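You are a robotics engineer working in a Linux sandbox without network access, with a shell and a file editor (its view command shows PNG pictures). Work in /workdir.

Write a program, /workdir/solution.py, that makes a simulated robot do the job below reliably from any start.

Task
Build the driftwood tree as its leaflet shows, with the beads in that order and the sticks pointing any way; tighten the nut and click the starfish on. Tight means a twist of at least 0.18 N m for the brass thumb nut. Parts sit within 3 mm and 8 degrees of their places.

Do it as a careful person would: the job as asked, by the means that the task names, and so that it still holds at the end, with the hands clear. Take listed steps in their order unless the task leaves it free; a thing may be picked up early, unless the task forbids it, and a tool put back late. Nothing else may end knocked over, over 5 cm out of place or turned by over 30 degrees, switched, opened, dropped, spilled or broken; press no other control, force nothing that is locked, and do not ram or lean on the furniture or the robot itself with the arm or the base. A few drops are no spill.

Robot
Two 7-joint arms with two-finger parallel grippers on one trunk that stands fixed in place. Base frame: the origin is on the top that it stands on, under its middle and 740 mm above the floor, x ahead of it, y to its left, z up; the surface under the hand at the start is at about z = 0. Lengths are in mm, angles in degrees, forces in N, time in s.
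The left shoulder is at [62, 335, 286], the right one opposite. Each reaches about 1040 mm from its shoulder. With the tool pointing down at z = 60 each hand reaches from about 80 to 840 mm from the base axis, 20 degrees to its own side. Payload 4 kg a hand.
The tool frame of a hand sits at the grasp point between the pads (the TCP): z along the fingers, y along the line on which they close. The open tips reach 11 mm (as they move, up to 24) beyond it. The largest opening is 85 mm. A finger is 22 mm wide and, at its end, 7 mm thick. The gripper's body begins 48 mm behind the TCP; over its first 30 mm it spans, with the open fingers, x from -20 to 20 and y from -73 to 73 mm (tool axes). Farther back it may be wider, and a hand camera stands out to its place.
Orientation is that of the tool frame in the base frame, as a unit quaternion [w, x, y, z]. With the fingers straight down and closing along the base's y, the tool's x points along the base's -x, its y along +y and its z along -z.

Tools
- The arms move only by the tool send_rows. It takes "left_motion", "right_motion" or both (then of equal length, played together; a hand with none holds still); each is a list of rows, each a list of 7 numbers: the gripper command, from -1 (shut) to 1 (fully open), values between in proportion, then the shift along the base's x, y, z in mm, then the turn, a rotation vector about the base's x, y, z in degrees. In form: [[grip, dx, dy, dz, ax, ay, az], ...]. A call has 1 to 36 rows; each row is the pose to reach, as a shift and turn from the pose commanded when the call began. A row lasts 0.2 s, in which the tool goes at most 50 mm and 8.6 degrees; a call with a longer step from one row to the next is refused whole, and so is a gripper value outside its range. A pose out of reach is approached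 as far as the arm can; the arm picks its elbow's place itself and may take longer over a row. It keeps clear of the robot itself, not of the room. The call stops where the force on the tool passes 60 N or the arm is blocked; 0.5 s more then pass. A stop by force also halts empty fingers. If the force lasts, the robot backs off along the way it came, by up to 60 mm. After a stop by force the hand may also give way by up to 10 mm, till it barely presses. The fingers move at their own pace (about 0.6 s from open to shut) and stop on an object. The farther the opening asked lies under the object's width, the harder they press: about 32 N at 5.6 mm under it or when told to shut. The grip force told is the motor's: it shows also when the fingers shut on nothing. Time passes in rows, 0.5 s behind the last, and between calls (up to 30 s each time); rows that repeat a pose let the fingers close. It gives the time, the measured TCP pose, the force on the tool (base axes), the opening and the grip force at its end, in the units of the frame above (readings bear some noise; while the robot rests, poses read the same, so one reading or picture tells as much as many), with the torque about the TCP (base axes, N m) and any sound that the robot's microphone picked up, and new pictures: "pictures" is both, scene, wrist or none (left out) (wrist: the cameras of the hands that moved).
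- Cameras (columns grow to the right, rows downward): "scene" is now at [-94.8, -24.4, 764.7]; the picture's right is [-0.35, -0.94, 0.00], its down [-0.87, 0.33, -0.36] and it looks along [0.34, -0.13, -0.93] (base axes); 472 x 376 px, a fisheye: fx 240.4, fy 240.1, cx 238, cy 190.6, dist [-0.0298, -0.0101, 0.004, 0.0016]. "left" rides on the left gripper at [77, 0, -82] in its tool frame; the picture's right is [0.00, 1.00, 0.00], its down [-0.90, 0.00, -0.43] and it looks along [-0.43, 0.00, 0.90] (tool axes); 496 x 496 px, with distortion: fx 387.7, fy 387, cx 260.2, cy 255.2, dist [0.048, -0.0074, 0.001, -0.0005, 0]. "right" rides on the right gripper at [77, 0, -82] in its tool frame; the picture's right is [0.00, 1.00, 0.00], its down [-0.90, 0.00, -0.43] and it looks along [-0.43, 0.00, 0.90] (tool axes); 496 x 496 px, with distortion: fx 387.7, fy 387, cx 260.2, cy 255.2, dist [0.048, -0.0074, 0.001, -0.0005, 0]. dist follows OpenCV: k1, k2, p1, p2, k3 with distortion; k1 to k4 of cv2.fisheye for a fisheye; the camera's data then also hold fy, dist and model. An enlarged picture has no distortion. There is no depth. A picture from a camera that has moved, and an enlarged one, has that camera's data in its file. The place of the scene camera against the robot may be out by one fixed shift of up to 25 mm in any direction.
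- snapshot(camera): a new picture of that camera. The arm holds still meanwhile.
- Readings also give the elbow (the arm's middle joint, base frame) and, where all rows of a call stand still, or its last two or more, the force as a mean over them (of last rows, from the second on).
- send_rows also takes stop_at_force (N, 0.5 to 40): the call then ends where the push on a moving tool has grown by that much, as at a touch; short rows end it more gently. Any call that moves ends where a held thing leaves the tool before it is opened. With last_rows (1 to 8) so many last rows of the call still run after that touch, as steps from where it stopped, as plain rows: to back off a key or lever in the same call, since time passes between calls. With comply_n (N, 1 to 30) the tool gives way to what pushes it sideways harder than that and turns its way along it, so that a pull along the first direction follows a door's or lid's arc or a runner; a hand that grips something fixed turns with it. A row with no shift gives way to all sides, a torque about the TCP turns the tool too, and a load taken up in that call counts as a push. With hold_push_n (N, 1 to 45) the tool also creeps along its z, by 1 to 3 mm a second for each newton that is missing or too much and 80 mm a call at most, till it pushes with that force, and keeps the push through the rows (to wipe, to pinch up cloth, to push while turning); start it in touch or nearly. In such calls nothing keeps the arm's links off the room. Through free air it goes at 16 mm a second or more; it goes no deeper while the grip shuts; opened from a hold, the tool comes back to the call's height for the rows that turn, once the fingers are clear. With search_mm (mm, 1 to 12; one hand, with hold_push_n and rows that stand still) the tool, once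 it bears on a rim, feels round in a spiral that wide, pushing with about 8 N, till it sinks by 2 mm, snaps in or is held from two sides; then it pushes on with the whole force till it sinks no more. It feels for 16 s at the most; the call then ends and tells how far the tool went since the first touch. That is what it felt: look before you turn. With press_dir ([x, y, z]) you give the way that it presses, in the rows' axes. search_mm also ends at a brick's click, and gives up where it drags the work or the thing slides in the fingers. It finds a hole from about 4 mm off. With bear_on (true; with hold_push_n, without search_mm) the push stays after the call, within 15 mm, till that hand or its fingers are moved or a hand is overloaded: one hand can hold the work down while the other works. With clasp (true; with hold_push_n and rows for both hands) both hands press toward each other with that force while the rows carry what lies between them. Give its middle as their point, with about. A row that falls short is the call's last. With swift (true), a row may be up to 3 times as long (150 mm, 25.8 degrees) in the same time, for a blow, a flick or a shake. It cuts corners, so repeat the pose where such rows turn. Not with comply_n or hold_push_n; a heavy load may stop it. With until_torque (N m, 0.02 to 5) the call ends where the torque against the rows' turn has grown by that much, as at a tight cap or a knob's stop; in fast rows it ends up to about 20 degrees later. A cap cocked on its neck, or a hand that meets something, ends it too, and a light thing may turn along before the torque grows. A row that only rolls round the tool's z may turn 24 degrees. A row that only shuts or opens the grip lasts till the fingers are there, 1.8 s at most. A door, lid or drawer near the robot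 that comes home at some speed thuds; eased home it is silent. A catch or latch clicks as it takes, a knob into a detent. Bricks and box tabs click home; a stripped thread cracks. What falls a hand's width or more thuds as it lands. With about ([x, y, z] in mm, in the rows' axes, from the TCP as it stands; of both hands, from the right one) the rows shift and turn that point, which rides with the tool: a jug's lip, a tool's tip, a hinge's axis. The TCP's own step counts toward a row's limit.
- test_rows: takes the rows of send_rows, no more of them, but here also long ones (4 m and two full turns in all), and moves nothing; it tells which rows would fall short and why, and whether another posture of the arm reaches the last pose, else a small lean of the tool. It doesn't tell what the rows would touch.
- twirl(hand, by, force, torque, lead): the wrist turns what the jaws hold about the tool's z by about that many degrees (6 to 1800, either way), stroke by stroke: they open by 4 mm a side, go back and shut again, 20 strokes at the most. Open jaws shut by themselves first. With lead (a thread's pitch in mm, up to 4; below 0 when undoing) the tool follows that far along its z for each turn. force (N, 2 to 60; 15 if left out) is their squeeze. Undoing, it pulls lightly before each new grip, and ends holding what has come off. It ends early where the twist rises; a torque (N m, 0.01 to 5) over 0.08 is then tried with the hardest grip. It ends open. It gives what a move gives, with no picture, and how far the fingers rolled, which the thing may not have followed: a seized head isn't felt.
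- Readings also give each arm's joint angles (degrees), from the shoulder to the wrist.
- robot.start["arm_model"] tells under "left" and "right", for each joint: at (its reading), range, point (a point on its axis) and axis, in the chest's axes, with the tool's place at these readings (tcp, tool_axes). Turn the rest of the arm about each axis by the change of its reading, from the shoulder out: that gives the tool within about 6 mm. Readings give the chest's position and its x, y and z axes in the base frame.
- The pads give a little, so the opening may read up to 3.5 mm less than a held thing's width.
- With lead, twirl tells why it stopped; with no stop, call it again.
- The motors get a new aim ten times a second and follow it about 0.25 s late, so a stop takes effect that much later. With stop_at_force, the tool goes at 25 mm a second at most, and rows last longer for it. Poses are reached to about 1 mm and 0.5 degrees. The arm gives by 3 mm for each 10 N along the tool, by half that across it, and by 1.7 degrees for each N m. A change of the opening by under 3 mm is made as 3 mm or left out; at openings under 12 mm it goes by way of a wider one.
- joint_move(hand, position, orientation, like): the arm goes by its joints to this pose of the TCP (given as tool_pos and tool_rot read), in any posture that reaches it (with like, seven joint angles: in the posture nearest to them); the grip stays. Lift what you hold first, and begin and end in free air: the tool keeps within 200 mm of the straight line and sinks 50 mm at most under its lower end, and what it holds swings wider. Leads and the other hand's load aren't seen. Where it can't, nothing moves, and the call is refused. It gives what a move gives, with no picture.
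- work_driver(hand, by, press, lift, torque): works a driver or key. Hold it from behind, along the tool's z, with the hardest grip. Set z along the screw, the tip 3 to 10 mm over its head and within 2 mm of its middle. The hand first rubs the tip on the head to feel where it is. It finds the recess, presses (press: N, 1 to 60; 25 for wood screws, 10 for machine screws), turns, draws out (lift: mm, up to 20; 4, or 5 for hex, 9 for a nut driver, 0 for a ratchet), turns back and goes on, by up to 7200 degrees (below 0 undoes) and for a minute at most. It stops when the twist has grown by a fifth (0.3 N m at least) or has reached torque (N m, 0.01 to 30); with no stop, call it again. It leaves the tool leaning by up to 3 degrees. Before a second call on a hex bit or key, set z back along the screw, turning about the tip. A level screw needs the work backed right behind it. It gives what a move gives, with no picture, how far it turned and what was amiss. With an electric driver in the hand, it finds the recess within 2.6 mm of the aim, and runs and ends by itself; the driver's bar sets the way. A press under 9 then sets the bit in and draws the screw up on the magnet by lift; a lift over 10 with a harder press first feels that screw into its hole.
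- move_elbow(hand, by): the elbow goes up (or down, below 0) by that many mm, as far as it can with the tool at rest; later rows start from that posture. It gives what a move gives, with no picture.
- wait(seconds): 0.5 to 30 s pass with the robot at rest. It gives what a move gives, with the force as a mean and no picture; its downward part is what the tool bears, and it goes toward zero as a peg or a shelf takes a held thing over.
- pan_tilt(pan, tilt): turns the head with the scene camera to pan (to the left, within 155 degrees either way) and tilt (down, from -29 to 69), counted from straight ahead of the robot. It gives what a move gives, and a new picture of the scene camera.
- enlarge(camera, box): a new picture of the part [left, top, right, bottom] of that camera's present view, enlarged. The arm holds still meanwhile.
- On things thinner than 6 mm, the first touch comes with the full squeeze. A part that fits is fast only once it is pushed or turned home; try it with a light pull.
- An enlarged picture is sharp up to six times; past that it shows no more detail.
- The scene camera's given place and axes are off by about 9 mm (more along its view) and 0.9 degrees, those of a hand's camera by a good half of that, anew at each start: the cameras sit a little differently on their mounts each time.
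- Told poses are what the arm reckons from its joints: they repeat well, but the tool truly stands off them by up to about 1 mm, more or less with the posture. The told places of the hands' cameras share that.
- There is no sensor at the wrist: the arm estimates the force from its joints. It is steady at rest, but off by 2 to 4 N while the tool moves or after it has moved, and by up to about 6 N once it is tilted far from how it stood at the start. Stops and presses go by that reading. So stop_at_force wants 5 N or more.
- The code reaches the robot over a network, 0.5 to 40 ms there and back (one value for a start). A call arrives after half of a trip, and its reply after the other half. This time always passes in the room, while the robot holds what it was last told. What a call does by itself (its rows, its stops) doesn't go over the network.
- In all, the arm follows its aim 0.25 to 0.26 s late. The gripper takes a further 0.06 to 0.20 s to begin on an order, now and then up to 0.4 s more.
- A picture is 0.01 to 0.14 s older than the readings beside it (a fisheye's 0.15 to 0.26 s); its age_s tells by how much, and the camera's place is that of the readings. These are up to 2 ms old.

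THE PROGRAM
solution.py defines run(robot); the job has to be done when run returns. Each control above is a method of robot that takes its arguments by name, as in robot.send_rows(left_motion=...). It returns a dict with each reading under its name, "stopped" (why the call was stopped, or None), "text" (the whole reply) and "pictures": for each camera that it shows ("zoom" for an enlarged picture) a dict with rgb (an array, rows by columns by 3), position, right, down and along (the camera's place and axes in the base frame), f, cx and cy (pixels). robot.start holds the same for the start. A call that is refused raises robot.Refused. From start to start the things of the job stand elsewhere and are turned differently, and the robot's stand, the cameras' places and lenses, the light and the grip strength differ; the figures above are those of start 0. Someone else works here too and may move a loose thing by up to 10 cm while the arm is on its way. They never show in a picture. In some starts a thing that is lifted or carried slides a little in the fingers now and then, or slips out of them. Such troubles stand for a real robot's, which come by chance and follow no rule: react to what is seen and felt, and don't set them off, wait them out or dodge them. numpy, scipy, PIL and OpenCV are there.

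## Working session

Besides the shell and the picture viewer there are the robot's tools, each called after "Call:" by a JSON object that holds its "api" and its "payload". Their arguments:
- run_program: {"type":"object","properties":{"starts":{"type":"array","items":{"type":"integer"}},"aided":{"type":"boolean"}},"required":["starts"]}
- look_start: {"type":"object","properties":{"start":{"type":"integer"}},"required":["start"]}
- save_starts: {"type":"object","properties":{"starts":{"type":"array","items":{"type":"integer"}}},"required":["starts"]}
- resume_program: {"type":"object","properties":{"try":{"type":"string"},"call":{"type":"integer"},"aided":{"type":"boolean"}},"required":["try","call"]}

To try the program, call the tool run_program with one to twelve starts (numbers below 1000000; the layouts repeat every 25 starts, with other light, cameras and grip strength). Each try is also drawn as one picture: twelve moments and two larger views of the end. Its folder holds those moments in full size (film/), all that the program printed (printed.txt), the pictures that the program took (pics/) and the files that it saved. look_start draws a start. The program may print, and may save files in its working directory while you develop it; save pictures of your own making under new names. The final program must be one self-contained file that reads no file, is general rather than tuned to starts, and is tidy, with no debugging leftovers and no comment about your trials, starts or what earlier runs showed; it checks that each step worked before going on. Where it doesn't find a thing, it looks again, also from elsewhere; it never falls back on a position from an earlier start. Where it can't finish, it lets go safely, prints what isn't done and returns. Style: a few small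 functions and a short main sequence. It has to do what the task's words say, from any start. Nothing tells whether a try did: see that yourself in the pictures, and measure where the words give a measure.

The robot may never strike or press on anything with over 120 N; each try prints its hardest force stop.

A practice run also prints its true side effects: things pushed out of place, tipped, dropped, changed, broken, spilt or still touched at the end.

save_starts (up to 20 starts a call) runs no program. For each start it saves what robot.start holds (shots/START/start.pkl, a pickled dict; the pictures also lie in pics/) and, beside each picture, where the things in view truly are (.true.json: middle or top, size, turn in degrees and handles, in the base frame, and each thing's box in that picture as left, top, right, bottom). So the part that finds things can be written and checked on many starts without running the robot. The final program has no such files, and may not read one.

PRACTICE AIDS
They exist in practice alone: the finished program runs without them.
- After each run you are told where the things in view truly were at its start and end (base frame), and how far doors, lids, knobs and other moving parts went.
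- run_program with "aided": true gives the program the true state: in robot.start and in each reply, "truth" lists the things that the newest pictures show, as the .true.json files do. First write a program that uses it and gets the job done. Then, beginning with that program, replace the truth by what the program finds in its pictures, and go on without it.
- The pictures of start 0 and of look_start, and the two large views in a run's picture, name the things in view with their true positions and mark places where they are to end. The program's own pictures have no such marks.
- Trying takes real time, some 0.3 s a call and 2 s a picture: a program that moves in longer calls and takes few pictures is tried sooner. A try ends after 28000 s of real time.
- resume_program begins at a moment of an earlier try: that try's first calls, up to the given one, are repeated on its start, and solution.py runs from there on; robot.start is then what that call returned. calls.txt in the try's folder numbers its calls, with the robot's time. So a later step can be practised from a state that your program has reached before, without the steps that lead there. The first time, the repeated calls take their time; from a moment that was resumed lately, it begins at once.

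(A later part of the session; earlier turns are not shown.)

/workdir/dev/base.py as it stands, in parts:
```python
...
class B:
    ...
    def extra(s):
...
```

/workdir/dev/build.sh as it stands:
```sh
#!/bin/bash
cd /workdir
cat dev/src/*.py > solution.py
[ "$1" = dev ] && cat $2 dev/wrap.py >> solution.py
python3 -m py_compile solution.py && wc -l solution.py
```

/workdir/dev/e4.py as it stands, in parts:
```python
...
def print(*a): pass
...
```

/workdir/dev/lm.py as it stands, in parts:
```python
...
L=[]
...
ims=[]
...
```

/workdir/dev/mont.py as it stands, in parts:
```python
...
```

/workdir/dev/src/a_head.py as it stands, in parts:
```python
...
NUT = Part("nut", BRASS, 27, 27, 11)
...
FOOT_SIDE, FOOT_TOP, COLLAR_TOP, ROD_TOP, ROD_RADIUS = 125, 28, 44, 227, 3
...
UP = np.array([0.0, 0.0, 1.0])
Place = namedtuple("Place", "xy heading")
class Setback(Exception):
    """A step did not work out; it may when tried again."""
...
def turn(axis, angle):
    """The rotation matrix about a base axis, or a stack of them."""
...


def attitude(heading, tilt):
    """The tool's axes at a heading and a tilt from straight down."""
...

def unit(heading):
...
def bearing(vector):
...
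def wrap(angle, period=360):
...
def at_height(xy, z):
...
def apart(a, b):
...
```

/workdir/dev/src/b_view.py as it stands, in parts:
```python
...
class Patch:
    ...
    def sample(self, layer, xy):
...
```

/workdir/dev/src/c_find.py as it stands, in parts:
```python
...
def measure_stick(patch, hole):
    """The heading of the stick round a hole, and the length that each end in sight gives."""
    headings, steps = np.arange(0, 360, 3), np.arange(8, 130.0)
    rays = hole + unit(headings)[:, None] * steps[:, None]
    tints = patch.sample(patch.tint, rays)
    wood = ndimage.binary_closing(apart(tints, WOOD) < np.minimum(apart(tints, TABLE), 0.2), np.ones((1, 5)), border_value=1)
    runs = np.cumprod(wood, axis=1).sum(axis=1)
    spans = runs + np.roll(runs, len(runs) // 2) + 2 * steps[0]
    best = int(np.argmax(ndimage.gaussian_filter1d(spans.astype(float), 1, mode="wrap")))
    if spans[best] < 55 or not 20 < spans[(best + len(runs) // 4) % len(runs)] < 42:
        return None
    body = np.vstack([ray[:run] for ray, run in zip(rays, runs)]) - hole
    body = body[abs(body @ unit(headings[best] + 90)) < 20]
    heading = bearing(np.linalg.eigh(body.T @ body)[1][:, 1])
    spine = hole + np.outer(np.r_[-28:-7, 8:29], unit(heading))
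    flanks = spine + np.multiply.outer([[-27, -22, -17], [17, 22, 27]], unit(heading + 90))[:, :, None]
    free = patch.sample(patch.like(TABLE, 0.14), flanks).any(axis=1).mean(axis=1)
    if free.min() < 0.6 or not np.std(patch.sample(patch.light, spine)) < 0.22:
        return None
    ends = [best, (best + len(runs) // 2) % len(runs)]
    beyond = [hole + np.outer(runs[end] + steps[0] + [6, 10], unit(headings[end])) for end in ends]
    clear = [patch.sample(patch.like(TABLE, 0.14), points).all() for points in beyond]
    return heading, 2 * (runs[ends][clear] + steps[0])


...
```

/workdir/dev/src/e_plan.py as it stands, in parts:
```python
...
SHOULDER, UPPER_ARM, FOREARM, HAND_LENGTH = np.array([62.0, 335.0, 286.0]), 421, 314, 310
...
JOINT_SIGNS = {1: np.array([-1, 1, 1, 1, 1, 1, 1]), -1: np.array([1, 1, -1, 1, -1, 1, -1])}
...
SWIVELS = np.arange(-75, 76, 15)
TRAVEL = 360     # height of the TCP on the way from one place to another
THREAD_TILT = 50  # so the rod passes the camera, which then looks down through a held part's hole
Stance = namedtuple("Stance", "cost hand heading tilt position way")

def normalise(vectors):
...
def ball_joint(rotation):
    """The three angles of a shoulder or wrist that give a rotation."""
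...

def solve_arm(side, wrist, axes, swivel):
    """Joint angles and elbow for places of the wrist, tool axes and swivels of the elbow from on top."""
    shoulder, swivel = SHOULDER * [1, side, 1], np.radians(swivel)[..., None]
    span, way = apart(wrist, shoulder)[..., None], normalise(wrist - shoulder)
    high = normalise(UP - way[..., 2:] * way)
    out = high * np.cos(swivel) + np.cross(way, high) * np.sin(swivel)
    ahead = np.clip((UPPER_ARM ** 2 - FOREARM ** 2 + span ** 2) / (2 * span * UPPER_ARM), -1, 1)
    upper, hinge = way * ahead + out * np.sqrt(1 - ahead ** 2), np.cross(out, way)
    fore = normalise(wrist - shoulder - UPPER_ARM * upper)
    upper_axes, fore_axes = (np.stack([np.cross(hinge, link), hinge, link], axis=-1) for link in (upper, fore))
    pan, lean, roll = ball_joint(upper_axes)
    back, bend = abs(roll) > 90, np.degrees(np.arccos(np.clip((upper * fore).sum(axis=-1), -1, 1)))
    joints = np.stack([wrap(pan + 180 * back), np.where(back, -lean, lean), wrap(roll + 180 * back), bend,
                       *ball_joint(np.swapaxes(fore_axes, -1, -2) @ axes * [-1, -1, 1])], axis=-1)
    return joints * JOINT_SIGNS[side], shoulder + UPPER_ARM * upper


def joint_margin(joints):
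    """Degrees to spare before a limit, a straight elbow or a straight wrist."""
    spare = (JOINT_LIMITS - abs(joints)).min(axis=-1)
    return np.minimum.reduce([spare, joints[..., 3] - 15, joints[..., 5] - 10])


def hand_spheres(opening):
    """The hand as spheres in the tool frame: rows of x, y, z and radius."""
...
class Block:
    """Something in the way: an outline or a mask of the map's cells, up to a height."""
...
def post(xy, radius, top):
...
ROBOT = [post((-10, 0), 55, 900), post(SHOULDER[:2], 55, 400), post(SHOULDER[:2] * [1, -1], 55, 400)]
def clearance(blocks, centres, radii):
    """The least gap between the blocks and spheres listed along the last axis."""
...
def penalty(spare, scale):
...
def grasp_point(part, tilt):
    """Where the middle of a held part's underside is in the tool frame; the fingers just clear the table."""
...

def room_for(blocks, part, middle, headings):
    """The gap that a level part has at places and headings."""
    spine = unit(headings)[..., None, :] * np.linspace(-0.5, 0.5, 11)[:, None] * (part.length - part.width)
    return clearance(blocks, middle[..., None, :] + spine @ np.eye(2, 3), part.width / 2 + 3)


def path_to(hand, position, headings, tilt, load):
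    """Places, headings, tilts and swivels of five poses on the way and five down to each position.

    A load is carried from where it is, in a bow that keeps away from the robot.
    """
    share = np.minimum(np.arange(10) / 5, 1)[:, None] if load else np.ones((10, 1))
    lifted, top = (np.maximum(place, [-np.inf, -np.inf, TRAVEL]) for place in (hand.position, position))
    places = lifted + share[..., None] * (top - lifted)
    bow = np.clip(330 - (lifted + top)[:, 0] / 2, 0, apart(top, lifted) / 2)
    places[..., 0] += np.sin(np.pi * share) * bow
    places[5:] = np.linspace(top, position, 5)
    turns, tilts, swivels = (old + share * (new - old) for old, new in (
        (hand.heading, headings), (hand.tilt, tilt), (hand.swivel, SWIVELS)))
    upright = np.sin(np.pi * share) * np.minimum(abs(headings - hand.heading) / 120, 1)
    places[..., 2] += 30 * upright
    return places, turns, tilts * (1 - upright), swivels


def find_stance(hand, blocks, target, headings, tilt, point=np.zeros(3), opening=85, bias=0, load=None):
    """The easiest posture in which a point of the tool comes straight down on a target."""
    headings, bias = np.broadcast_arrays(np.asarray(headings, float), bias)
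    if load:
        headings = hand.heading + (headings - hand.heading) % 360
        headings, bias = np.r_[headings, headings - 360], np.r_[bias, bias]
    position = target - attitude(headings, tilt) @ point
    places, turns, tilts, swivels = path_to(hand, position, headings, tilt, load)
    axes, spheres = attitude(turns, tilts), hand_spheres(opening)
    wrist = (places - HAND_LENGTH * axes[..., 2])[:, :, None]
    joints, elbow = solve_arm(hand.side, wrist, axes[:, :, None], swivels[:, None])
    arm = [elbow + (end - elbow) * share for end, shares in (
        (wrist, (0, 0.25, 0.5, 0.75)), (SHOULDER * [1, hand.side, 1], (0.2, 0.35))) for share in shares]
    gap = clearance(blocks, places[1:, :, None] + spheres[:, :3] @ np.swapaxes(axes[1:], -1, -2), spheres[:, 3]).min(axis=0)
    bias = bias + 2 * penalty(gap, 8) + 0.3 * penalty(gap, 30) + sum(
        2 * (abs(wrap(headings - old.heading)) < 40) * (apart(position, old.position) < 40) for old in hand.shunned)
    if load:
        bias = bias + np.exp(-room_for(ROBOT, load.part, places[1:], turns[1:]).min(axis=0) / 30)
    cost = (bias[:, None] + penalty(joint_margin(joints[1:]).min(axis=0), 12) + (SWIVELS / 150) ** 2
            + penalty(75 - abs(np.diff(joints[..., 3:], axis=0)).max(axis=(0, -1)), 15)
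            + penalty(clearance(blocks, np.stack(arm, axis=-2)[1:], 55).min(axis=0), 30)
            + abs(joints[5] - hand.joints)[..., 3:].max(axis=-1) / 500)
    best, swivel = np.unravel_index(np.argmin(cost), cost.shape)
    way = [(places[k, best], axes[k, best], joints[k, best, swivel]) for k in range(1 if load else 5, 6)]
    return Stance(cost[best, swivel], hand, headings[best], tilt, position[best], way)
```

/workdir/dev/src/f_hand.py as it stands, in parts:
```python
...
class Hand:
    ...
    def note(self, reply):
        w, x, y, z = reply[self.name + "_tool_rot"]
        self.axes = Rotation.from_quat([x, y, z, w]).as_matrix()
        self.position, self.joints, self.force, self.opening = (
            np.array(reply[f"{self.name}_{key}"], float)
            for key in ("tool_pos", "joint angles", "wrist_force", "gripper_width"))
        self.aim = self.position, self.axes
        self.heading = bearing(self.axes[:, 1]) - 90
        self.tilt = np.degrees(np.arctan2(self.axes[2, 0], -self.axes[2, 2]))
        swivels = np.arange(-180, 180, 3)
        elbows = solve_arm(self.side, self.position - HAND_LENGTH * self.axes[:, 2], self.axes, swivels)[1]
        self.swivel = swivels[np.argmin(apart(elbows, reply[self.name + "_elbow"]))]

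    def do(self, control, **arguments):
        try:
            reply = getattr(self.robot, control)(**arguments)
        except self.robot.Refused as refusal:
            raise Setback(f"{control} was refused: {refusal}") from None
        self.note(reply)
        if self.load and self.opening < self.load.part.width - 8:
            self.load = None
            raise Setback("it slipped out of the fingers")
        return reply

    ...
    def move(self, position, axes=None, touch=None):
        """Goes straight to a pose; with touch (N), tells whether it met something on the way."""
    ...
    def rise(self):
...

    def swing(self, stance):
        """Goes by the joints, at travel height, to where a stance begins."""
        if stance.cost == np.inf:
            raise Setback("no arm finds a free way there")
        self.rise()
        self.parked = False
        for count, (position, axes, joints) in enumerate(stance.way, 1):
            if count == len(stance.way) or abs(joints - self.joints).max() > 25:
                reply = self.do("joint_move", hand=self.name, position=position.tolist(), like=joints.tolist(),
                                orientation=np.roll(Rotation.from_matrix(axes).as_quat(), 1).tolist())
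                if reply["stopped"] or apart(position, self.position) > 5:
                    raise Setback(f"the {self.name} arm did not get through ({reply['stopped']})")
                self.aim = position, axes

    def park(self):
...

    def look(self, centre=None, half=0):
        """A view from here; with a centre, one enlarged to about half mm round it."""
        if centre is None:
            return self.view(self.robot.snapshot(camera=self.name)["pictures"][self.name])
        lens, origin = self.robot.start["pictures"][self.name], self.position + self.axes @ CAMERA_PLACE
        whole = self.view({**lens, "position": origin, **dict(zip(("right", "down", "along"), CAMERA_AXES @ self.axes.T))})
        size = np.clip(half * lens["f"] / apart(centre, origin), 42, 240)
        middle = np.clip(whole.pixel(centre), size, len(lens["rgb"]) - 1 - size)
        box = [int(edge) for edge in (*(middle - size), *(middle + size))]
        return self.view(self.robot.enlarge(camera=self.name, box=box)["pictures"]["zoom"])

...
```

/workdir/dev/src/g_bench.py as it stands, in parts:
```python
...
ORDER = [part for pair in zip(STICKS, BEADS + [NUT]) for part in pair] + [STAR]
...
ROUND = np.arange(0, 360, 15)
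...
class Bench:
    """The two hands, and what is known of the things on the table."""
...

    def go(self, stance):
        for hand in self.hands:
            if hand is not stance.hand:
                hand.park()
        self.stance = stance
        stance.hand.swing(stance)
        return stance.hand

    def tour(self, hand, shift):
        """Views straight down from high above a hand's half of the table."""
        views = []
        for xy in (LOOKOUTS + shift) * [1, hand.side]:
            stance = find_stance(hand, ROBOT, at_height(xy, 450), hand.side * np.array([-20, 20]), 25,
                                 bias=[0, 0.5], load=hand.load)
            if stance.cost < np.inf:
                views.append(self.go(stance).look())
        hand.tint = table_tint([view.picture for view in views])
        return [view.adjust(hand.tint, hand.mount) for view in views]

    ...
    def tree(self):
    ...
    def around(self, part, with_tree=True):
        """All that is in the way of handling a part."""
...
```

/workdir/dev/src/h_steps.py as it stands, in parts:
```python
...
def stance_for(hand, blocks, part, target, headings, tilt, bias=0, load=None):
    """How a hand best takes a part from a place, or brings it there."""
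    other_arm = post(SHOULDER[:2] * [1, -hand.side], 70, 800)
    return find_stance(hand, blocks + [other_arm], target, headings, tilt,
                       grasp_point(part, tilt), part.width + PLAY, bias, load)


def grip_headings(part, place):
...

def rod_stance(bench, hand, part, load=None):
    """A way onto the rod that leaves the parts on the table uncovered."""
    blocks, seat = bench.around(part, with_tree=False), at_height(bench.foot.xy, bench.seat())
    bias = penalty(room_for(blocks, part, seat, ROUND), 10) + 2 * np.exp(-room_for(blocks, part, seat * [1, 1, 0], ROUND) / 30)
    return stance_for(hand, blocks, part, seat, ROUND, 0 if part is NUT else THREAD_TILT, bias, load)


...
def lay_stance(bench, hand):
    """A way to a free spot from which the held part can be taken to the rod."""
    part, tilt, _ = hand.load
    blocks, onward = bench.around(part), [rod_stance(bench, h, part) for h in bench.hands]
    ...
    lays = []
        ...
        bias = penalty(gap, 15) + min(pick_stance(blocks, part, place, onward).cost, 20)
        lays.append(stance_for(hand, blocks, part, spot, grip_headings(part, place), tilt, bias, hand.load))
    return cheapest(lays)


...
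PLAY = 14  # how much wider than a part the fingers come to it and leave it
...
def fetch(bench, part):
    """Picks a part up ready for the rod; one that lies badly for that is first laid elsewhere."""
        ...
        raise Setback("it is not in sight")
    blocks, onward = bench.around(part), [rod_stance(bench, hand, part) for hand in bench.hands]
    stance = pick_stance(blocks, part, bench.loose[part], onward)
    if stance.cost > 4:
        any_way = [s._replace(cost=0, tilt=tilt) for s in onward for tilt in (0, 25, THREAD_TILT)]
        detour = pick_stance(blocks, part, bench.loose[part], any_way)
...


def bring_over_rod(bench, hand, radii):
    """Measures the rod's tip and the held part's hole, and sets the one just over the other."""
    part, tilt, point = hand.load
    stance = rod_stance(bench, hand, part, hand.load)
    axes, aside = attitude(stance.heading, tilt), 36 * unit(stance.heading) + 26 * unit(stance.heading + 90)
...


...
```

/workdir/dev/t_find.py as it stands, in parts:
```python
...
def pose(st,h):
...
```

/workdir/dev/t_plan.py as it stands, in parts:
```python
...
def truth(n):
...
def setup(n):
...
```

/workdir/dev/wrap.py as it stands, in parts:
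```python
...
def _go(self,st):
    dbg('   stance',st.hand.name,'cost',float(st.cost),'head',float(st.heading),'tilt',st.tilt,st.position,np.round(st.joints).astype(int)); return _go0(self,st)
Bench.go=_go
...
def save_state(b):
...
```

```bash
cd /workdir; python3 - <<'E'
def sub(f,a,b,n=1):
    s=open(f).read(); assert s.count(a)>=1,(f,a); open(f,'w').write(s.replace(a,b,n))
f='dev/src/e_plan.py'
s=open(f).read()
a=s.index('def solve_arm'); b=s.index('def joint_margin')
s=s[:a]+'''def place_arm(side, wrist, swivel):
    """The first four joint angles, the elbow and the forearm's axes; swivel swings the elbow from on top."""
    shoulder, swivel = SHOULDER * [1, side, 1], np.radians(swivel)[..., None]
    span, way = apart(wrist, shoulder)[..., None], normalise(wrist - shoulder)
    high = normalise(UP - way[..., 2:] * way)
    out = high * np.cos(swivel) + np.cross(way, high) * np.sin(swivel)
    ahead = np.clip((UPPER_ARM ** 2 - FOREARM ** 2 + span ** 2) / (2 * span * UPPER_ARM), -1, 1)
    upper, hinge = way * ahead + out * np.sqrt(1 - ahead ** 2), np.cross(out, way)
    fore = normalise(wrist - shoulder - UPPER_ARM * upper)
    upper_axes, fore_axes = (np.stack([np.cross(hinge, link), hinge, link], axis=-1) for link in (upper, fore))
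    pan, lean, roll = ball_joint(upper_axes)
    back, bend = abs(roll) > 90, np.degrees(np.arccos(np.clip((upper * fore).sum(axis=-1), -1, 1)))
    angles = [wrap(pan + 180 * back), np.where(back, -lean, lean), wrap(roll + 180 * back), bend]
    return angles, shoulder + UPPER_ARM * upper, fore_axes


def solve_arm(side, wrist, axes, swivel):
    """All joint angles and the elbow, for places of the wrist, tool axes and swivels."""
    angles, elbow, fore_axes = place_arm(side, wrist, swivel)
    wrist_angles = ball_joint(np.swapaxes(fore_axes, -1, -2) @ axes * [-1, -1, 1])
    return np.stack([*angles, *wrist_angles], axis=-1) * JOINT_SIGNS[side], elbow


'''+s[b:]
a=s.index('def path_to')
s=s[:a]+'''def find_stance(hand, blocks, target, headings, tilt, point=np.zeros(3), opening=85, bias=0):
    """The easiest posture in which a point of the tool comes straight down on a target."""
    headings, spheres = np.asarray(headings, float), hand_spheres(opening)
    axes = attitude(headings, tilt)
    position = target - axes @ point
    places = np.linspace(np.maximum(position, [-np.inf, -np.inf, TRAVEL]), position, 6)
    wrist = (places - HAND_LENGTH * axes[..., 2])[:, :, None]
    joints, elbow = solve_arm(hand.side, wrist, axes[:, None], SWIVELS)
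    arm = [elbow + (end - elbow) * share for end, shares in (
        (wrist, (0, 0.25, 0.5, 0.75)), (SHOULDER * [1, hand.side, 1], (0.2, 0.35))) for share in shares]
    gap = clearance(blocks, places[:, :, None] + spheres[:, :3] @ np.swapaxes(axes, -1, -2), spheres[:, 3]).min(axis=0)
    bias = bias + 2 * penalty(gap, 8) + 0.3 * penalty(gap, 30) + sum(
        2 * (abs(wrap(headings - old.heading)) < 40) * (apart(position, old.position) < 40) for old in hand.shunned)
    cost = (bias[:, None] + penalty(joint_margin(joints).min(axis=0), 12) + (SWIVELS / 150) ** 2
            + penalty(60 - abs(np.diff(joints[..., 3:], axis=0)).max(axis=(0, -1)), 12)
            + penalty(clearance(blocks, np.stack(arm, axis=-2), 55).min(axis=0), 30)
            + abs(joints[0] - hand.joints)[..., 3:].max(axis=-1) / 500)
    best, swivel = np.unravel_index(np.argmin(cost), cost.shape)
    top = Posture(places[0, best], axes[best], joints[0, best, swivel], SWIVELS[swivel])
    return Stance(cost[best, swivel], hand, headings[best], tilt, position[best], top)


def carrying_way(hand, blocks, goal):
    """Postures that take a load to a goal: the wrist's joints turn evenly while it goes in a bow."""
    def on_the_way(start, end):
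        return np.linspace(start, end, 13)[1:]

    part, tilt, point = hand.load
    along = np.outer(np.linspace(-0.5, 0.5, 7) * part.length, attitude(0, tilt)[0])
    spheres = np.vstack([hand_spheres(part.width), np.c_[point + along, np.full(7, part.width)]])
    bows = np.mgrid[-80:170:80, -80:90:80, 0:130:60].reshape(3, -1).T
    wrists = on_the_way(*(pose.position - HAND_LENGTH * pose.axes[:, 2] for pose in (hand, goal)))
    wrists = wrists + np.sin(on_the_way(0, np.pi))[:, None] * bows[:, None]
    swivels = on_the_way(hand.swivel, goal.swivel)
    roll, bend, twist = on_the_way(*(pose.joints * JOINT_SIGNS[hand.side] for pose in (hand, goal))).T[4:]
    axes = place_arm(hand.side, wrists, swivels)[2] @ turn("z", roll) @ turn("y", bend) @ turn("z", twist + 180)
    places, joints = wrists + HAND_LENGTH * axes[..., 2], solve_arm(hand.side, wrists, axes, swivels)[0]
    gap = clearance(blocks, places[:, :, None] + spheres[:, :3] @ np.swapaxes(axes, -1, -2), spheres[:, 3])
    spare = np.minimum(joint_margin(joints), 20)
    best = np.argmin((np.exp(-gap / 25) + np.exp(-spare / 4)).sum(axis=1) + apart(bows, 0) / 500)
    if min(gap[best, :-1].min(), spare[best].min()) < 0:
        raise Setback("there is no free way to carry it")
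    return [Posture(*posture) for posture in zip(places[best], axes[best], joints[best], swivels)]
'''
s=s.replace('Stance = namedtuple("Stance", "cost hand heading tilt position way")','Posture = namedtuple("Posture", "position axes joints swivel")\nStance = namedtuple("Stance", "cost hand heading tilt position top")')
open(f,'w').write(s)

f='dev/src/f_hand.py'
s=open(f).read()
a=s.index('    def swing'); b=s.index('    def look')
s=s[:a]+'''    def swing(self, goal, blocks):
        """Goes by the joints, at travel height, to a posture; with a load in short hops."""
        self.rise()
        way = carrying_way(self, blocks, goal) if self.load else [goal]
        for posture in way:
            if posture is way[-1] or abs(posture.joints - self.joints).max() > 30:
                reply = self.do("joint_move", hand=self.name, position=posture.position.tolist(), like=posture.joints.tolist(),
                                orientation=np.roll(Rotation.from_matrix(posture.axes).as_quat(), 1).tolist())
                if reply["stopped"] or apart(posture.position, self.position) > 5:
                    raise Setback(f"the {self.name} arm did not get through ({reply['stopped']})")
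        self.aim = goal.position, goal.axes

'''+s[b:]
s=s.replace('''        self.heading = bearing(self.axes[:, 1]) - 90
        self.tilt = np.degrees(np.arctan2(self.axes[2, 0], -self.axes[2, 2]))
''','')
s=s.replace('''elbows = solve_arm(self.side, self.position - HAND_LENGTH * self.axes[:, 2], self.axes, swivels)[1]''','''elbows = place_arm(self.side, self.position - HAND_LENGTH * self.axes[:, 2], swivels)[1]''')
open(f,'w').write(s)

f='dev/src/g_bench.py'
sub(f,'''    def go(self, stance):
        for hand in self.hands:
            if hand is not stance.hand:
                hand.park()
        self.stance = stance
        stance.hand.swing(stance)
        return stance.hand
''','''    def park(self, hand):
        if not hand.parked:
            rest = find_stance(hand, ROBOT, np.array([330, hand.side * 560, 460]), [hand.side * 20], 25)
            hand.swing(rest.top, self.scenery + self.tree())
            hand.parked = True

    def go(self, stance):
        """Takes one hand to the top of a stance, with the other out of its way."""
        if stance.cost == np.inf:
            raise Setback("no arm finds a free way there")
        self.park(self.hands[stance.hand is self.hands[0]])
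        self.stance, stance.hand.parked = stance, False
        stance.hand.swing(stance.top, self.scenery + self.tree())
        return stance.hand
''')
sub(f,''' 25,
                                 bias=[0, 0.5], load=hand.load)''',''' 25, bias=[0, 0.5])''')
f='dev/src/h_steps.py'
sub(f,', bias=0, load=None):',', bias=0):')
sub(f,'part.width + PLAY, bias, load)','part.width + PLAY, bias)')
sub(f,'part, load=None):','part):')
sub(f,'THREAD_TILT, bias, load)','THREAD_TILT, bias)')
sub(f,'tilt, bias, hand.load))','tilt, bias))')
sub(f,'rod_stance(bench, hand, part, hand.load)','rod_stance(bench, hand, part)')
sub('dev/src/z_run.py','hand.park()','bench.park(hand)')
sub('dev/wrap.py','st.joints','st.top.joints')
E
cd dev; (python3 t_plan.py $(seq 0 12) > /tmp/a.txt 2>&1 &  python3 t_plan.py $(seq 13 24) > /tmp/b.txt 2>&1; wait); cat /tmp/a.txt /tmp/b.txt | sed 's/no arm finds//g'
```

```text
0 r r r r r0:2/r0:1/r50:1/r50:1 r l l r r l r 2s 273
1 l r r r r r l l r25:1/r25:1/r50:1/r50:1 ? l l 2s 247
2 l0:0/l0:1/r50:1/r50:1 r r r l25:1/l25:1/l50:1/l50:0 r l0:0/l0:1/r50:1/r50:1 r l r r0:1/r0:1/r50:0/r50:0 r 4s 305
3 l l r r r l r0:0/r0:1/r50:1/r50:0 r r0:0/r0:1/l50:1/l50:0 l r0:2/r0:1/l50:1/l50:1 l 4s 291
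4 r r r r r0:1/r0:1/r50:1/r50:1 l0:1/l0:1/r50:1/r50:0 r r l l l25:1/l25:1/l50:1/l50:0 l 5s 281
5 r r0:1/r0:1/r50:1/r50:0 r0:1/r0:2/r50:1/r50:1 r r r r r r l r25:1/r25:1/r50:1/r50:0 r 5s 285
6 l l r l r0:1/r0:2/r50:1/r50:1 r r r r0:0/r0:1/r50:1/r50:1 r r r 3s 281
7 l r r r l l l0:inf**** l r25:0/r25:1/r50:1/r50:0 l0:1/l0:1/r50:1/r50:0 l r 4s 258
8 r l r r r0:0/r0:1/r50:1/r50:0 l l0:inf**** l l r l r 2s 258
9 l r r l l l r r l25:2/l25:1/l50:1/l50:0 l r25:2/r25:1/r50:1/r50:1 l25:2/l25:1/l0:0/l0:0 4s 291
10 l r r r r r ? r r r r r 1s 209
11 r r r r r r r0:1/r0:1/r50:1/r50:0 r l l r0:0/r0:1/l50:1/l50:0 r 3s 275
12 l r r0:0/r0:2/r50:2/r50:2 r r r r0:0/r0:2/r50:1/r50:1 r l0:inf**** r l r 3s 258
13 r0:1/r0:2/r50:2/r50:2 l l l l l r r l l l0:inf**** l 2s 237
14 r r r50:1/r50:1**there is no ** r l r r0:0/r0:1/r50:1/r50:0 r l l r l 2s 253
15 l l l l r0:1/r0:2/r50:1/r50:1 l0:1/l0:1/l50:1/l50:0 r0:1/r0:1/r50:1/r50:1 l l r r r 5s 295
16 r r r25:1/r25:2/r50:1/r50:1 l l l r0:0/r0:2/l50:1/l50:1 r l l l r 3s 278
17 l l r r l0:0/l0:1/r50:1/r50:1 ? l ? l r l0:3/l0:1/r50:1/r50:0 r 2s 238
18 r r l l r r r r l r l l 1s 242
19 r r r r l r r r l r l l 1s 246
20 l r r r l25:1/l25:1/r50:1/r50:0 r r0:0/r0:1/r50:0/r50:0 r l l r l 3s 277
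21 l l r r r0:0/r0:1/r50:1/r50:1 r r r l0:0/l0:1/l50:0/l50:0 r r r 3s 271
22 l r r r r0:1/r0:1/r50:1/r50:1 r l0:inf**** r r25:1/r25:1/r50:1/r50:0 r l r 3s 261
23 r r l l l l r25:0/r25:1/r50:1/r50:0 r r r l25:1/l25:1/r50:0/r50:0 l 3s 277
24 l r l25:2/l25:2/r50:1/r50:1 r r0:1/r0:1/r50:1/r50:1 r l0:0/l0:1/r50:1/r50:1 r l l l l 4s 298
```

```bash
cd /workdir/dev; cat > t_x.py <<'E'
import sys; sys.argv=sys.argv[:1]; __name__='x'
exec(open('t_plan.py').read())
for n,i in((7,6),(8,6),(12,8),(13,10),(22,6)):
    R,b=setup(n); p=ORDER[i]
    for q in ORDER[:i]:
        if q in b.loose: b.loose.pop(q)
    pl=b.loose[p]; print(n,p.name,pl.xy,pl.heading,'foot',b.foot.xy)
    for tree in (0,1):
      bl=b.around(p,tree)
      print('   ',[(t,h.name[0],round(float(stance_for(h,bl,p,at_height(pl.xy,0),grip_headings(p,pl),t).cost),1)) for t in (-25,0,25,50) for h in b.hands])
E
python3 t_x.py
```

```text
7 shortish stick [192. -83.] 85.0 foot [337. -13.]
    [(-25, 'l', 1.2), (-25, 'r', 0.5), (0, 'l', 0.3), (0, 'r', 0.7), (25, 'l', 0.9), (25, 'r', 1.2), (50, 'l', inf), (50, 'r', inf)]
    [(-25, 'l', 1.3), (-25, 'r', 0.7), (0, 'l', 0.4), (0, 'r', 0.8), (25, 'l', 1.1), (25, 'r', 1.3), (50, 'l', inf), (50, 'r', inf)]
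8 shortish stick [ 156. -284.] -85.0 foot [280. -57.]
    [(-25, 'l', inf), (-25, 'r', inf), (0, 'l', inf), (0, 'r', inf), (25, 'l', inf), (25, 'r', inf), (50, 'l', inf), (50, 'r', inf)]
    [(-25, 'l', inf), (-25, 'r', inf), (0, 'l', inf), (0, 'r', inf), (25, 'l', inf), (25, 'r', inf), (50, 'l', inf), (50, 'r', inf)]
12 short stick [ 224. -305.] 176.0 foot [ 194. -411.]
    [(-25, 'l', inf), (-25, 'r', 0.6), (0, 'l', inf), (0, 'r', inf), (25, 'l', inf), (25, 'r', 0.8), (50, 'l', inf), (50, 'r', 1.2)]
    [(-25, 'l', inf), (-25, 'r', 1.9), (0, 'l', inf), (0, 'r', inf), (25, 'l', inf), (25, 'r', 2.1), (50, 'l', inf), (50, 'r', 3.1)]
13 shortest stick [248. 408.] -158.0 foot [309.  28.]
    [(-25, 'l', inf), (-25, 'r', inf), (0, 'l', inf), (0, 'r', inf), (25, 'l', inf), (25, 'r', inf), (50, 'l', inf), (50, 'r', inf)]
    [(-25, 'l', inf), (-25, 'r', inf), (0, 'l', inf), (0, 'r', inf), (25, 'l', inf), (25, 'r', inf), (50, 'l', inf), (50, 'r', inf)]
22 shortish stick [149. -10.] 72.0 foot [276.  12.]
    [(-25, 'l', 1.2), (-25, 'r', 0.8), (0, 'l', 0.5), (0, 'r', 0.6), (25, 'l', 1.2), (25, 'r', 0.9), (50, 'l', inf), (50, 'r', inf)]
    [(-25, 'l', 1.3), (-25, 'r', 1.0), (0, 'l', 0.6), (0, 'r', 0.8), (25, 'l', 1.5), (25, 'r', 1.2), (50, 'l', inf), (50, 'r', inf)]
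```

```bash
cd /workdir/dev; cat > t_x.py <<'E'
import sys; sys.argv=sys.argv[:1]; __name__='x'
exec(open('t_plan.py').read())
def why(h,bl,p,pl,t):
    bl=bl+[post(SHOULDER[:2] * [1, -h.side], 70, 800)]
    out=[]
    for hd in grip_headings(p,pl):
        axes=attitude(hd,t); pos=at_height(pl.xy,0)-axes@grasp_point(p,t); places=np.linspace(at_height(pos,360),pos,6); sp=hand_spheres(p.width+PLAY)
        wrist=(places-310*axes[:,2])[:,None]; j,e=solve_arm(h.side,wrist,axes,SWIVELS)
        g=[clearance([k],places[:,None]+sp[:,:3]@axes.T,sp[:,3]).min() for k in bl]
        m=joint_margin(j).min(0); s=np.argmax(m)
        arm=[e+(end-e)*sh for end,shs in((wrist,(0,.25,.5,.75)),(SHOULDER*[1,h.side,1],(.2,.35))) for sh in shs]
        ag=clearance(bl,np.stack(arm,-2),55).min(0)
        out.append('hd %d gap %.0f(b%d/%d) jm %.0f %s armgap %.0f'%(hd,min(g),np.argmin(g),len(bl),m[s],j[np.argmin(joint_margin(j)[:,s]),s].round(),ag[s]))
    print('  ',h.name[0],t,' | '.join(out))
for n,i in((8,6),(13,10)):
    R,b=setup(n); p=ORDER[i]
    for q in ORDER[:i]:
        if q in b.loose: b.loose.pop(q)
    pl=b.loose[p]; print(n,p.name,pl.xy,pl.heading,'foot',b.foot.xy, [(k,x['centre'],x['size']) for k,x in truth(n).items() if 'palm' in k and apart(x['centre'][:2],pl.xy)<200])
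    for t in (0,25,50):
        for h in b.hands: why(h,b.around(p),p,pl,t)
E
python3 t_x.py
```

```text
8 shortish stick [ 156. -284.] -85.0 foot [280. -57.] []
   l 0 hd -85 gap -27(b23/24) jm -11 [ 82.  57.  15.   4. -15. 119.   4.] armgap -33 | hd 95 gap -23(b23/24) jm -11 [  82.   57.   15.    4.  -15.  119. -176.] armgap -33
   r 0 hd -85 gap -12(b2/24) jm -27 [  47.   52.   55.  172. -120.   48.   39.] armgap 30 | hd 95 gap -8(b2/24) jm -27 [  50.   57.   71.  172. -104.   54. -144.] armgap -6
   l 25 hd -85 gap -12(b23/24) jm 35 [ 44.  69. -68.  98.  95.  52. -61.] armgap 83 | hd 95 gap -27(b23/24) jm -23 [  82.   65.  -75.    0.   77.  140. -176.] armgap -34
   r 25 hd -85 gap 4(b2/24) jm -7 [112.  75.  84. 152. -67.  58. -55.] armgap -55 | hd 95 gap -17(b2/24) jm -21 [  -8.   66.   69.  166.  -77.   65. -104.] armgap 56
   l 50 hd -85 gap 8(b23/24) jm -17 [ 123.   86.   73.  119. -147.   73.   98.] armgap -55 | hd 95 gap -23(b23/24) jm -40 [  82.   73.  -75.    0.   80.  157. -174.] armgap -36
   r 50 hd -85 gap 23(b2/24) jm 12 [124.  78.  81. 133. -35.  70. -93.] armgap -55 | hd 95 gap -20(b2/24) jm -3 [-97.  58. -57. 148.  20.  37. 114.] armgap 92
13 shortest stick [248. 408.] -158.0 foot [309.  28.] [('palm trunk[260.0, 485.0, 37.0]', [260.0, 485.0, 37.0], [22.0, 22.0, 73.0])]
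   l 0 hd -158 gap 9(b13/19) jm -7 [-69.  70. -90. 152.  81.  72.  76.] armgap 103 | hd 22 gap 9(b13/19) jm -7 [ -68.   59.  -79.  152.   84.   58. -101.] armgap 95
   r 0 hd -158 gap 9(b13/19) jm -15 [ 76.  68.  75.   0. -75. 112. 126.] armgap 38 | hd 22 gap 9(b13/19) jm -15 [ 76.  68.  75.   0. -75. 112. -54.] armgap 38
   l 25 hd -158 gap -5(b13/19) jm 12 [ 91. -20.  89.  98.   9. 105. 153.] armgap 91 | hd 22 gap -42(b1/19) jm -35 [-20.  71. -75. 180. 104.  96. 178.] armgap 10
   r 25 hd -158 gap -5(b13/19) jm -15 [ 69.  67.  75.   0. -98. 128. 122.] armgap 53 | hd 22 gap -49(b18/19) jm -15 [ 85.  63.  75.   0. -52. 104. -55.] armgap -55
   l 50 hd -158 gap -10(b13/19) jm -1 [-44.  24. -32.  90.   2. 118. 166.] armgap 92 | hd 22 gap -49(b1/19) jm -35 [156.  34. -75. 180. -68.  16. 175.] armgap -7
   r 50 hd -158 gap -10(b13/19) jm -20 [  64.   74.   75.    0. -123.  137.  111.] armgap 1 | hd 22 gap -49(b1/19) jm 17 [109.  64.  81.  32. -29.  75. -52.] armgap -55
```

```bash
cd /workdir; python3 - <<'E'
def sub(f,a,b,n=1):
    s=open(f).read(); assert s.count(a)>=1,(f,a); open(f,'w').write(s.replace(a,b,n))
f='dev/src/h_steps.py'
sub(f,'''    """A way onto the rod that leaves the parts on the table uncovered."""''','''    """A way onto the rod that leaves room to get at the parts still on the table."""''')
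sub(f,'''    bias = penalty(room_for(blocks, part, seat, ROUND), 10) + 2 * np.exp(-room_for(blocks, part, seat * [1, 1, 0], ROUND) / 30)
''','''    bias, spines = penalty(room_for(blocks, part, seat, ROUND), 10), spine(part, seat, ROUND)[..., :2]
    for other, place in bench.loose.items():
        if other is not part:
            bias += np.exp((80 - apart(spines, place.xy).min(axis=1)) / 25)
''')
sub(f,'-hand.side], 70, 800)','-hand.side], 60, 800)')
sub(f,'for tilt in (0, 25, THREAD_TILT)]','for tilt in np.linspace(0, THREAD_TILT, 5)]')
f='dev/src/e_plan.py'
sub(f,'''def room_for(blocks, part, middle, headings):
    """The gap that a level part has at places and headings."""
    spine = unit(headings)[..., None, :] * np.linspace(-0.5, 0.5, 11)[:, None] * (part.length - part.width)
    return clearance(blocks, middle[..., None, :] + spine @ np.eye(2, 3), part.width / 2 + 3)
''','''def spine(part, middle, headings):
    """Points along a level part, at places and headings."""
    along = unit(headings)[..., None, :] * np.linspace(-0.5, 0.5, 11)[:, None] * (part.length - part.width)
    return middle[..., None, :] + along @ np.eye(2, 3)


def room_for(blocks, part, middle, headings):
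    return clearance(blocks, spine(part, middle, headings), part.width / 2 + 3)
''')
sub(f,'''    along = np.outer(np.linspace(-0.5, 0.5, 7) * part.length, attitude(0, tilt)[0])
    spheres = np.vstack([hand_spheres(part.width), np.c_[point + along, np.full(7, part.width)]])
''','''    load = point + spine(part, np.zeros(3), 0) @ attitude(0, tilt)
    spheres = np.vstack([hand_spheres(part.width), np.c_[load, np.full(len(load), part.width)]])
''')
sub('dev/src/c_find.py','''    spine = hole + np.outer(np.r_[-28:-7, 8:29], unit(heading))
    flanks = spine +''','''    ridge = hole + np.outer(np.r_[-28:-7, 8:29], unit(heading))
    flanks = ridge +''')
sub('dev/src/c_find.py','patch.sample(patch.light, spine)','patch.sample(patch.light, ridge)')
E
cd dev; (python3 t_plan.py $(seq 0 12) > /tmp/a.txt 2>&1 &  python3 t_plan.py $(seq 13 24) > /tmp/b.txt 2>&1; wait); cat /tmp/a.txt /tmp/b.txt | grep -F '*' ; cat /tmp/a.txt /tmp/b.txt | tr ' ' '\n' | grep -c /; cd ..; dev/build.sh dev
```

```text
7 l r r r l l l12:1/l12:21/l50:inf**no arm finds** l r12:0/r12:1/r50:1/r50:0 r l r 3s 259
8 r l r r r0:0/r0:1/r50:1/r50:1 l r37:2/r37:1**there is no ** l l r l r 3s 268
13 r0:1/r0:2/r50:2/r50:2 l l l l l r r l l l0:inf**no arm finds** l 2s 241
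59
987 solution.py
```

Call:
{"api": "run_program", "payload": {"starts": [0]}}

```text
start 0: the program ran to its end; ended at 609 s after 374 calls; force stops 0; side effects: none; picture: runs/015_start0/film.png
truly, at the start (base frame, mm): stone foot middle [306.0, -57.0, 114.0], turned -87.0 degrees; longest driftwood stick middle [452.0, 123.0, 8.0], turned -81.0 degrees; green sea glass bead middle [451.0, -472.0, 6.0], turned -167.0 degrees; long driftwood stick middle [175.0, -268.0, 8.0], turned 85.0 degrees; longish driftwood stick middle [190.0, 49.0, 8.0], turned -97.0 degrees; white sea glass bead middle [436.0, -225.0, 6.0], turned 9.0 degrees; shortish driftwood stick middle [352.0, -302.0, 8.0], turned 152.0 degrees; short driftwood stick middle [350.0, 241.0, 8.0], turned -74.0 degrees; shortest driftwood stick middle [152.0, 192.0, 8.0], turned 46.0 degrees; brass thumb nut middle [465.0, -66.0, 6.0], turned 88.0 degrees; starfish topper middle [521.0, -385.0, 8.0], turned -97.0 degrees; driftwood tree leaflet middle [637.0, -60.0, 133.0], turned -89.0 degrees
truly, at the end (base frame, mm): stone foot middle [306.0, -57.0, 114.0], turned -87.0 degrees; longest driftwood stick middle [306.0, -56.0, 52.0], turned -120.0 degrees; long driftwood stick middle [306.0, -56.0, 80.0], turned -75.0 degrees; longish driftwood stick middle [306.0, -55.0, 108.0], turned 60.0 degrees; shortish driftwood stick middle [305.0, -56.0, 135.0], turned 60.0 degrees; short driftwood stick middle [306.0, -58.0, 163.0], turned -59.0 degrees; teal sea glass bead middle [306.0, -56.0, 177.0], turned -48.0 degrees; shortest driftwood stick middle [307.0, -55.0, 191.0], turned 61.0 degrees; starfish topper middle [521.0, -385.0, 8.0], turned -97.0 degrees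; keeper cottage middle [270.0, 535.0, 19.0], turned -90.0 degrees
```

View /workdir/runs/015_start0/film.png

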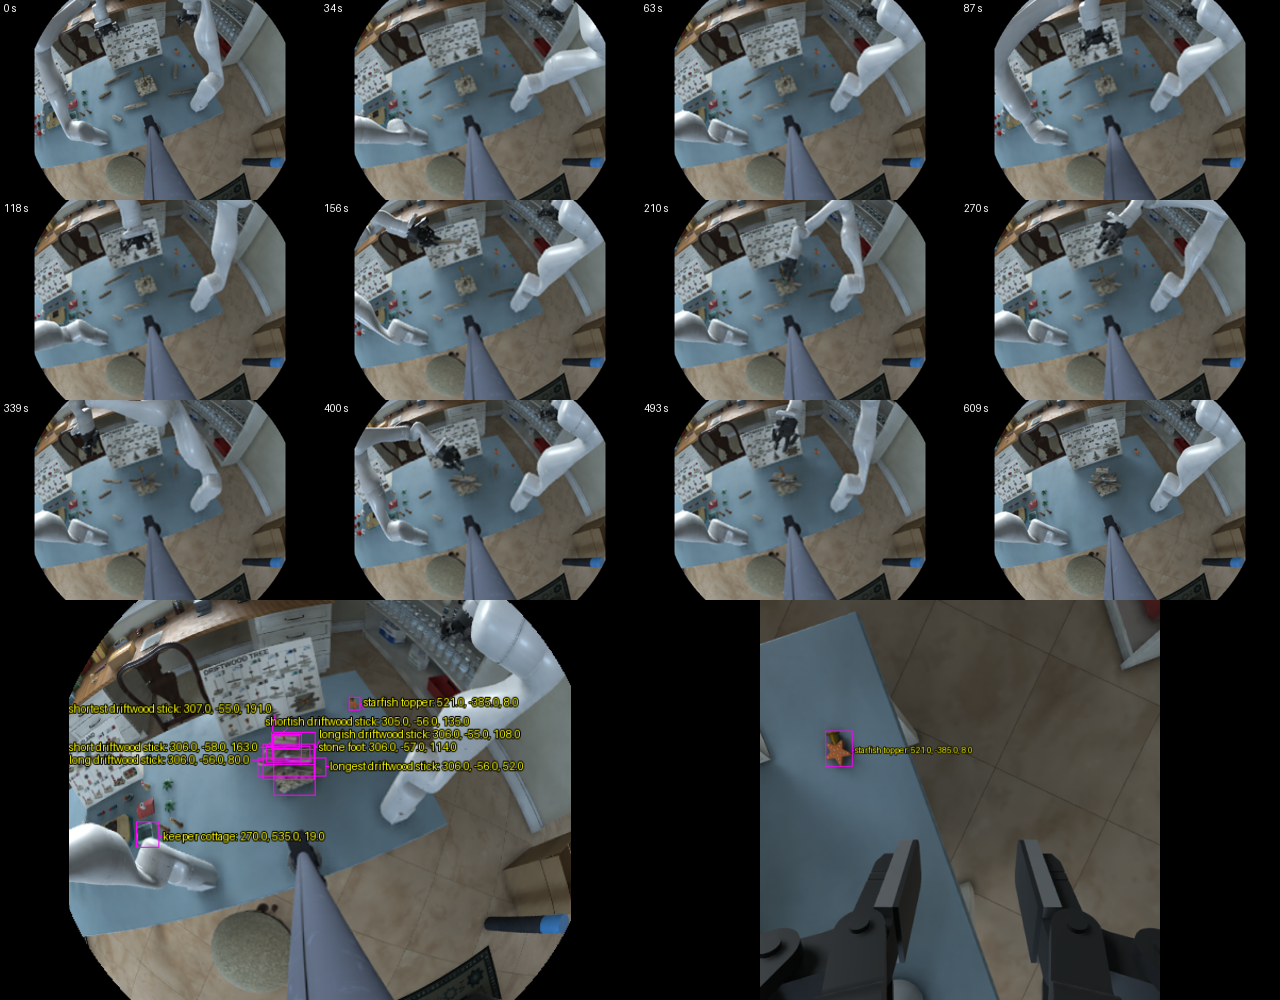

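```bash
cd /workdir; grep -E "SETBACK|REFUSED|hole off|top tint" runs/015_start0/dev.txt | cut -c1-150; tail -4 runs/015_start0/calls.txt | cut -c1-200
```

```text
   hole off -0.2 0.3
   top tint longest stick [ 0.002 -0.021]
   hole off -1.7 -0.9
   top tint green bead [-0.013 -0.01 ]
   hole off 1.1 -0.8
   top tint long stick [ 0.012 -0.01 ]
   hole off -1.2 -0.7
   top tint blue bead [0.021 0.009]
   hole off 0.4 0.8
   top tint longish stick [0.002 0.005]
   hole off -0.5 0.1
   top tint white bead [0.011 0.002]
   hole off -0.6 0.3
   top tint shortish stick [ 0.011 -0.01 ]
   hole off -1.2 -0.8
   top tint brown bead [ 0.008 -0.072]
   hole off -0.7 -1.1
   top tint short stick [ 0.009 -0.01 ]
   hole off -0.4 -0.6
   top tint teal bead [-0.024 -0.005]
   hole off 0.8 0.8
   top tint shortest stick [0.001 0.009]
371 602.3 s send_rows
372 603.8 s send_rows
373 603.8 s enlarge
374 608.6 s joint_move
```

```bash
cd /workdir
cat > dev/x.sh <<'E'
#!/bin/bash
# x.sh extra.py RUN : dev build with RUN's state.pkl embedded
cd /workdir
python3 - "$1" "$2" <<'P'
import sys,zlib,base64
b=base64.b64encode(zlib.compress(open(f'runs/{sys.argv[2]}/state.pkl','rb').read())).decode()
open('/tmp/x.py','w').write(f'''
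_S="{b}"
def load_state(robot):
    import zlib,base64,pickle
    s=pickle.loads(zlib.decompress(base64.b64decode(_S))); P={{p.name:p for p in ORDER}}
    if 'left' not in robot.start.get('pictures',{{}}) or 'right' not in robot.start['pictures']:
        robot.start['pictures']={{n:robot.snapshot(camera=n)['pictures'][n] for n in ('left','right')}}
    b=Bench(robot)
    for h,(t,m) in zip(b.hands,s['hands']):
        h.tint,h.mount=t,m
        if h.opening<70: h.grip=h.opening/42.5-1
    b.fitted={{P[k]:v for k,v in s['fitted'].items()}}; b.loose={{P[k]:Place(*v) for k,v in s['loose'].items()}}; b.foot=Place(*s['foot'])
    b.scenery=ROBOT+[Block(m,t) for m,t in s['scenery'][3:]]; b.edge=Block(s['edge'],0)
    return b
'''+open(sys.argv[1]).read())
P
dev/build.sh dev /tmp/x.py
E
chmod +x dev/x.sh
cat > dev/x_nut.py <<'E'
_gp=grasp_point
def grasp_point(part,tilt): return _gp(part,tilt)+(np.array([0,0,2.5]) if part is NUT else 0)
def run(robot):
    bench=load_state(robot)
    hand=fetch(bench,NUT)
    heading,bottom=bring_over_rod(bench,hand,(3.1,13.5))
    hand.look(at_height(bench.foot.xy,ROD_TOP),25)
    r=hand.move(bottom+(ROD_TOP-8)*UP,touch=6)
    print('touch',r,hand.position-bottom,hand.force)
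    hand.look(at_height(bench.foot.xy,ROD_TOP),25)
    save_state(bench)
    for k in range(2):
        r=hand.do('twirl',hand=hand.name,by=720,lead=1,torque=0.25); hand.load=None
        print(hand.position-bottom,[l for l in r['text'].split('\n') if not l.startswith(('left_','right_','chest','head'))],[k for k in r if not k.startswith(('left_','right_'))])
        hand.look(at_height(bench.foot.xy,ROD_TOP),25)
E
sed -i 's/def do(self, control, \*\*arguments)/def do(self, control, **arguments)/' dev/src/f_hand.py; dev/x.sh dev/x_nut.py 015_start0
```

```text
1016 solution.py
```

Call:
{"api": "resume_program", "payload": {"try": "015_start0", "call": 374}}

```text
start 0: the program ran to its end; ended at 653 s after 24 calls; force stops 0; side effects: dw base is still touched; picture: runs/016_start0/film.png
truly, at the start (base frame, mm): stone foot middle [306.0, -57.0, 114.0], turned -87.0 degrees; longest driftwood stick middle [452.0, 123.0, 8.0], turned -81.0 degrees; green sea glass bead middle [451.0, -472.0, 6.0], turned -167.0 degrees; long driftwood stick middle [175.0, -268.0, 8.0], turned 85.0 degrees; longish driftwood stick middle [190.0, 49.0, 8.0], turned -97.0 degrees; white sea glass bead middle [436.0, -225.0, 6.0], turned 9.0 degrees; shortish driftwood stick middle [352.0, -302.0, 8.0], turned 152.0 degrees; short driftwood stick middle [350.0, 241.0, 8.0], turned -74.0 degrees; shortest driftwood stick middle [152.0, 192.0, 8.0], turned 46.0 degrees; brass thumb nut middle [465.0, -66.0, 6.0], turned 88.0 degrees; starfish topper middle [521.0, -385.0, 8.0], turned -97.0 degrees; driftwood tree leaflet middle [637.0, -60.0, 133.0], turned -89.0 degrees
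truly, at the end (base frame, mm): stone foot middle [306.0, -57.0, 114.0], turned -87.0 degrees; longest driftwood stick middle [305.0, -56.0, 52.0], turned -120.0 degrees; long driftwood stick middle [306.0, -56.0, 80.0], turned -75.0 degrees; longish driftwood stick middle [306.0, -55.0, 108.0], turned 60.0 degrees; shortish driftwood stick middle [305.0, -56.0, 135.0], turned 60.0 degrees; short driftwood stick middle [306.0, -58.0, 163.0], turned -59.0 degrees; shortest driftwood stick middle [307.0, -55.0, 191.0], turned 61.0 degrees; brass thumb nut middle [306.0, -57.0, 211.0], turned -98.0 degrees; starfish topper middle [521.0, -385.0, 8.0], turned -97.0 degrees; driftwood tree leaflet middle [637.0, -60.0, 133.0], turned -89.0 degrees; keeper cottage middle [270.0, 535.0, 19.0], turned -90.0 degrees
touch True [ 1.94962682e-01 -4.16823784e-01  2.24975246e+02] [-1.2 -3.6 -0.8]
22 it slipped out of the fingers
 "solution.py", line 987, in _do
    try: return _do0(self,control,**k)
                ~~~~^^^^^^^^^^^^^^^^^^
  File "solution.py", line 544, in do
    raise Setback("it slipped out of the fingers")
<run_path>.Setback: it slipped out of the fingers
```

```bash
cd /workdir; tail -14 runs/016_start0/dev.txt | head -6| cut -c1-600; grep -E "hole off|stance" runs/016_start0/dev.txt; grep twirl runs/016_start0/dev.txt | head -1 | cut -c1-900; cd dev; python3 lm.py 016 . : 380 4
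```

```text
22 r  t 652.7 [306.2 -57.  250.7] w 0.0 F [-2.1 -0.4 -0.7] q [ 43  12  -6 104   1  64  16] fingers rolled: 190.0 | strokes: 2 | stopped: the grip shut on nothing
Traceback (most recent call last):
  File "solution.py", line 1013, in _run
    try: _real_run(robot)
         ~~~~~~~~~^^^^^^^
  File "solution.py", line 965, in run
   stance right cost 0.5 head 75.0 tilt 0 [472.8 -60.2  27.3] [34 25  0 64  0 91 41]
4
```

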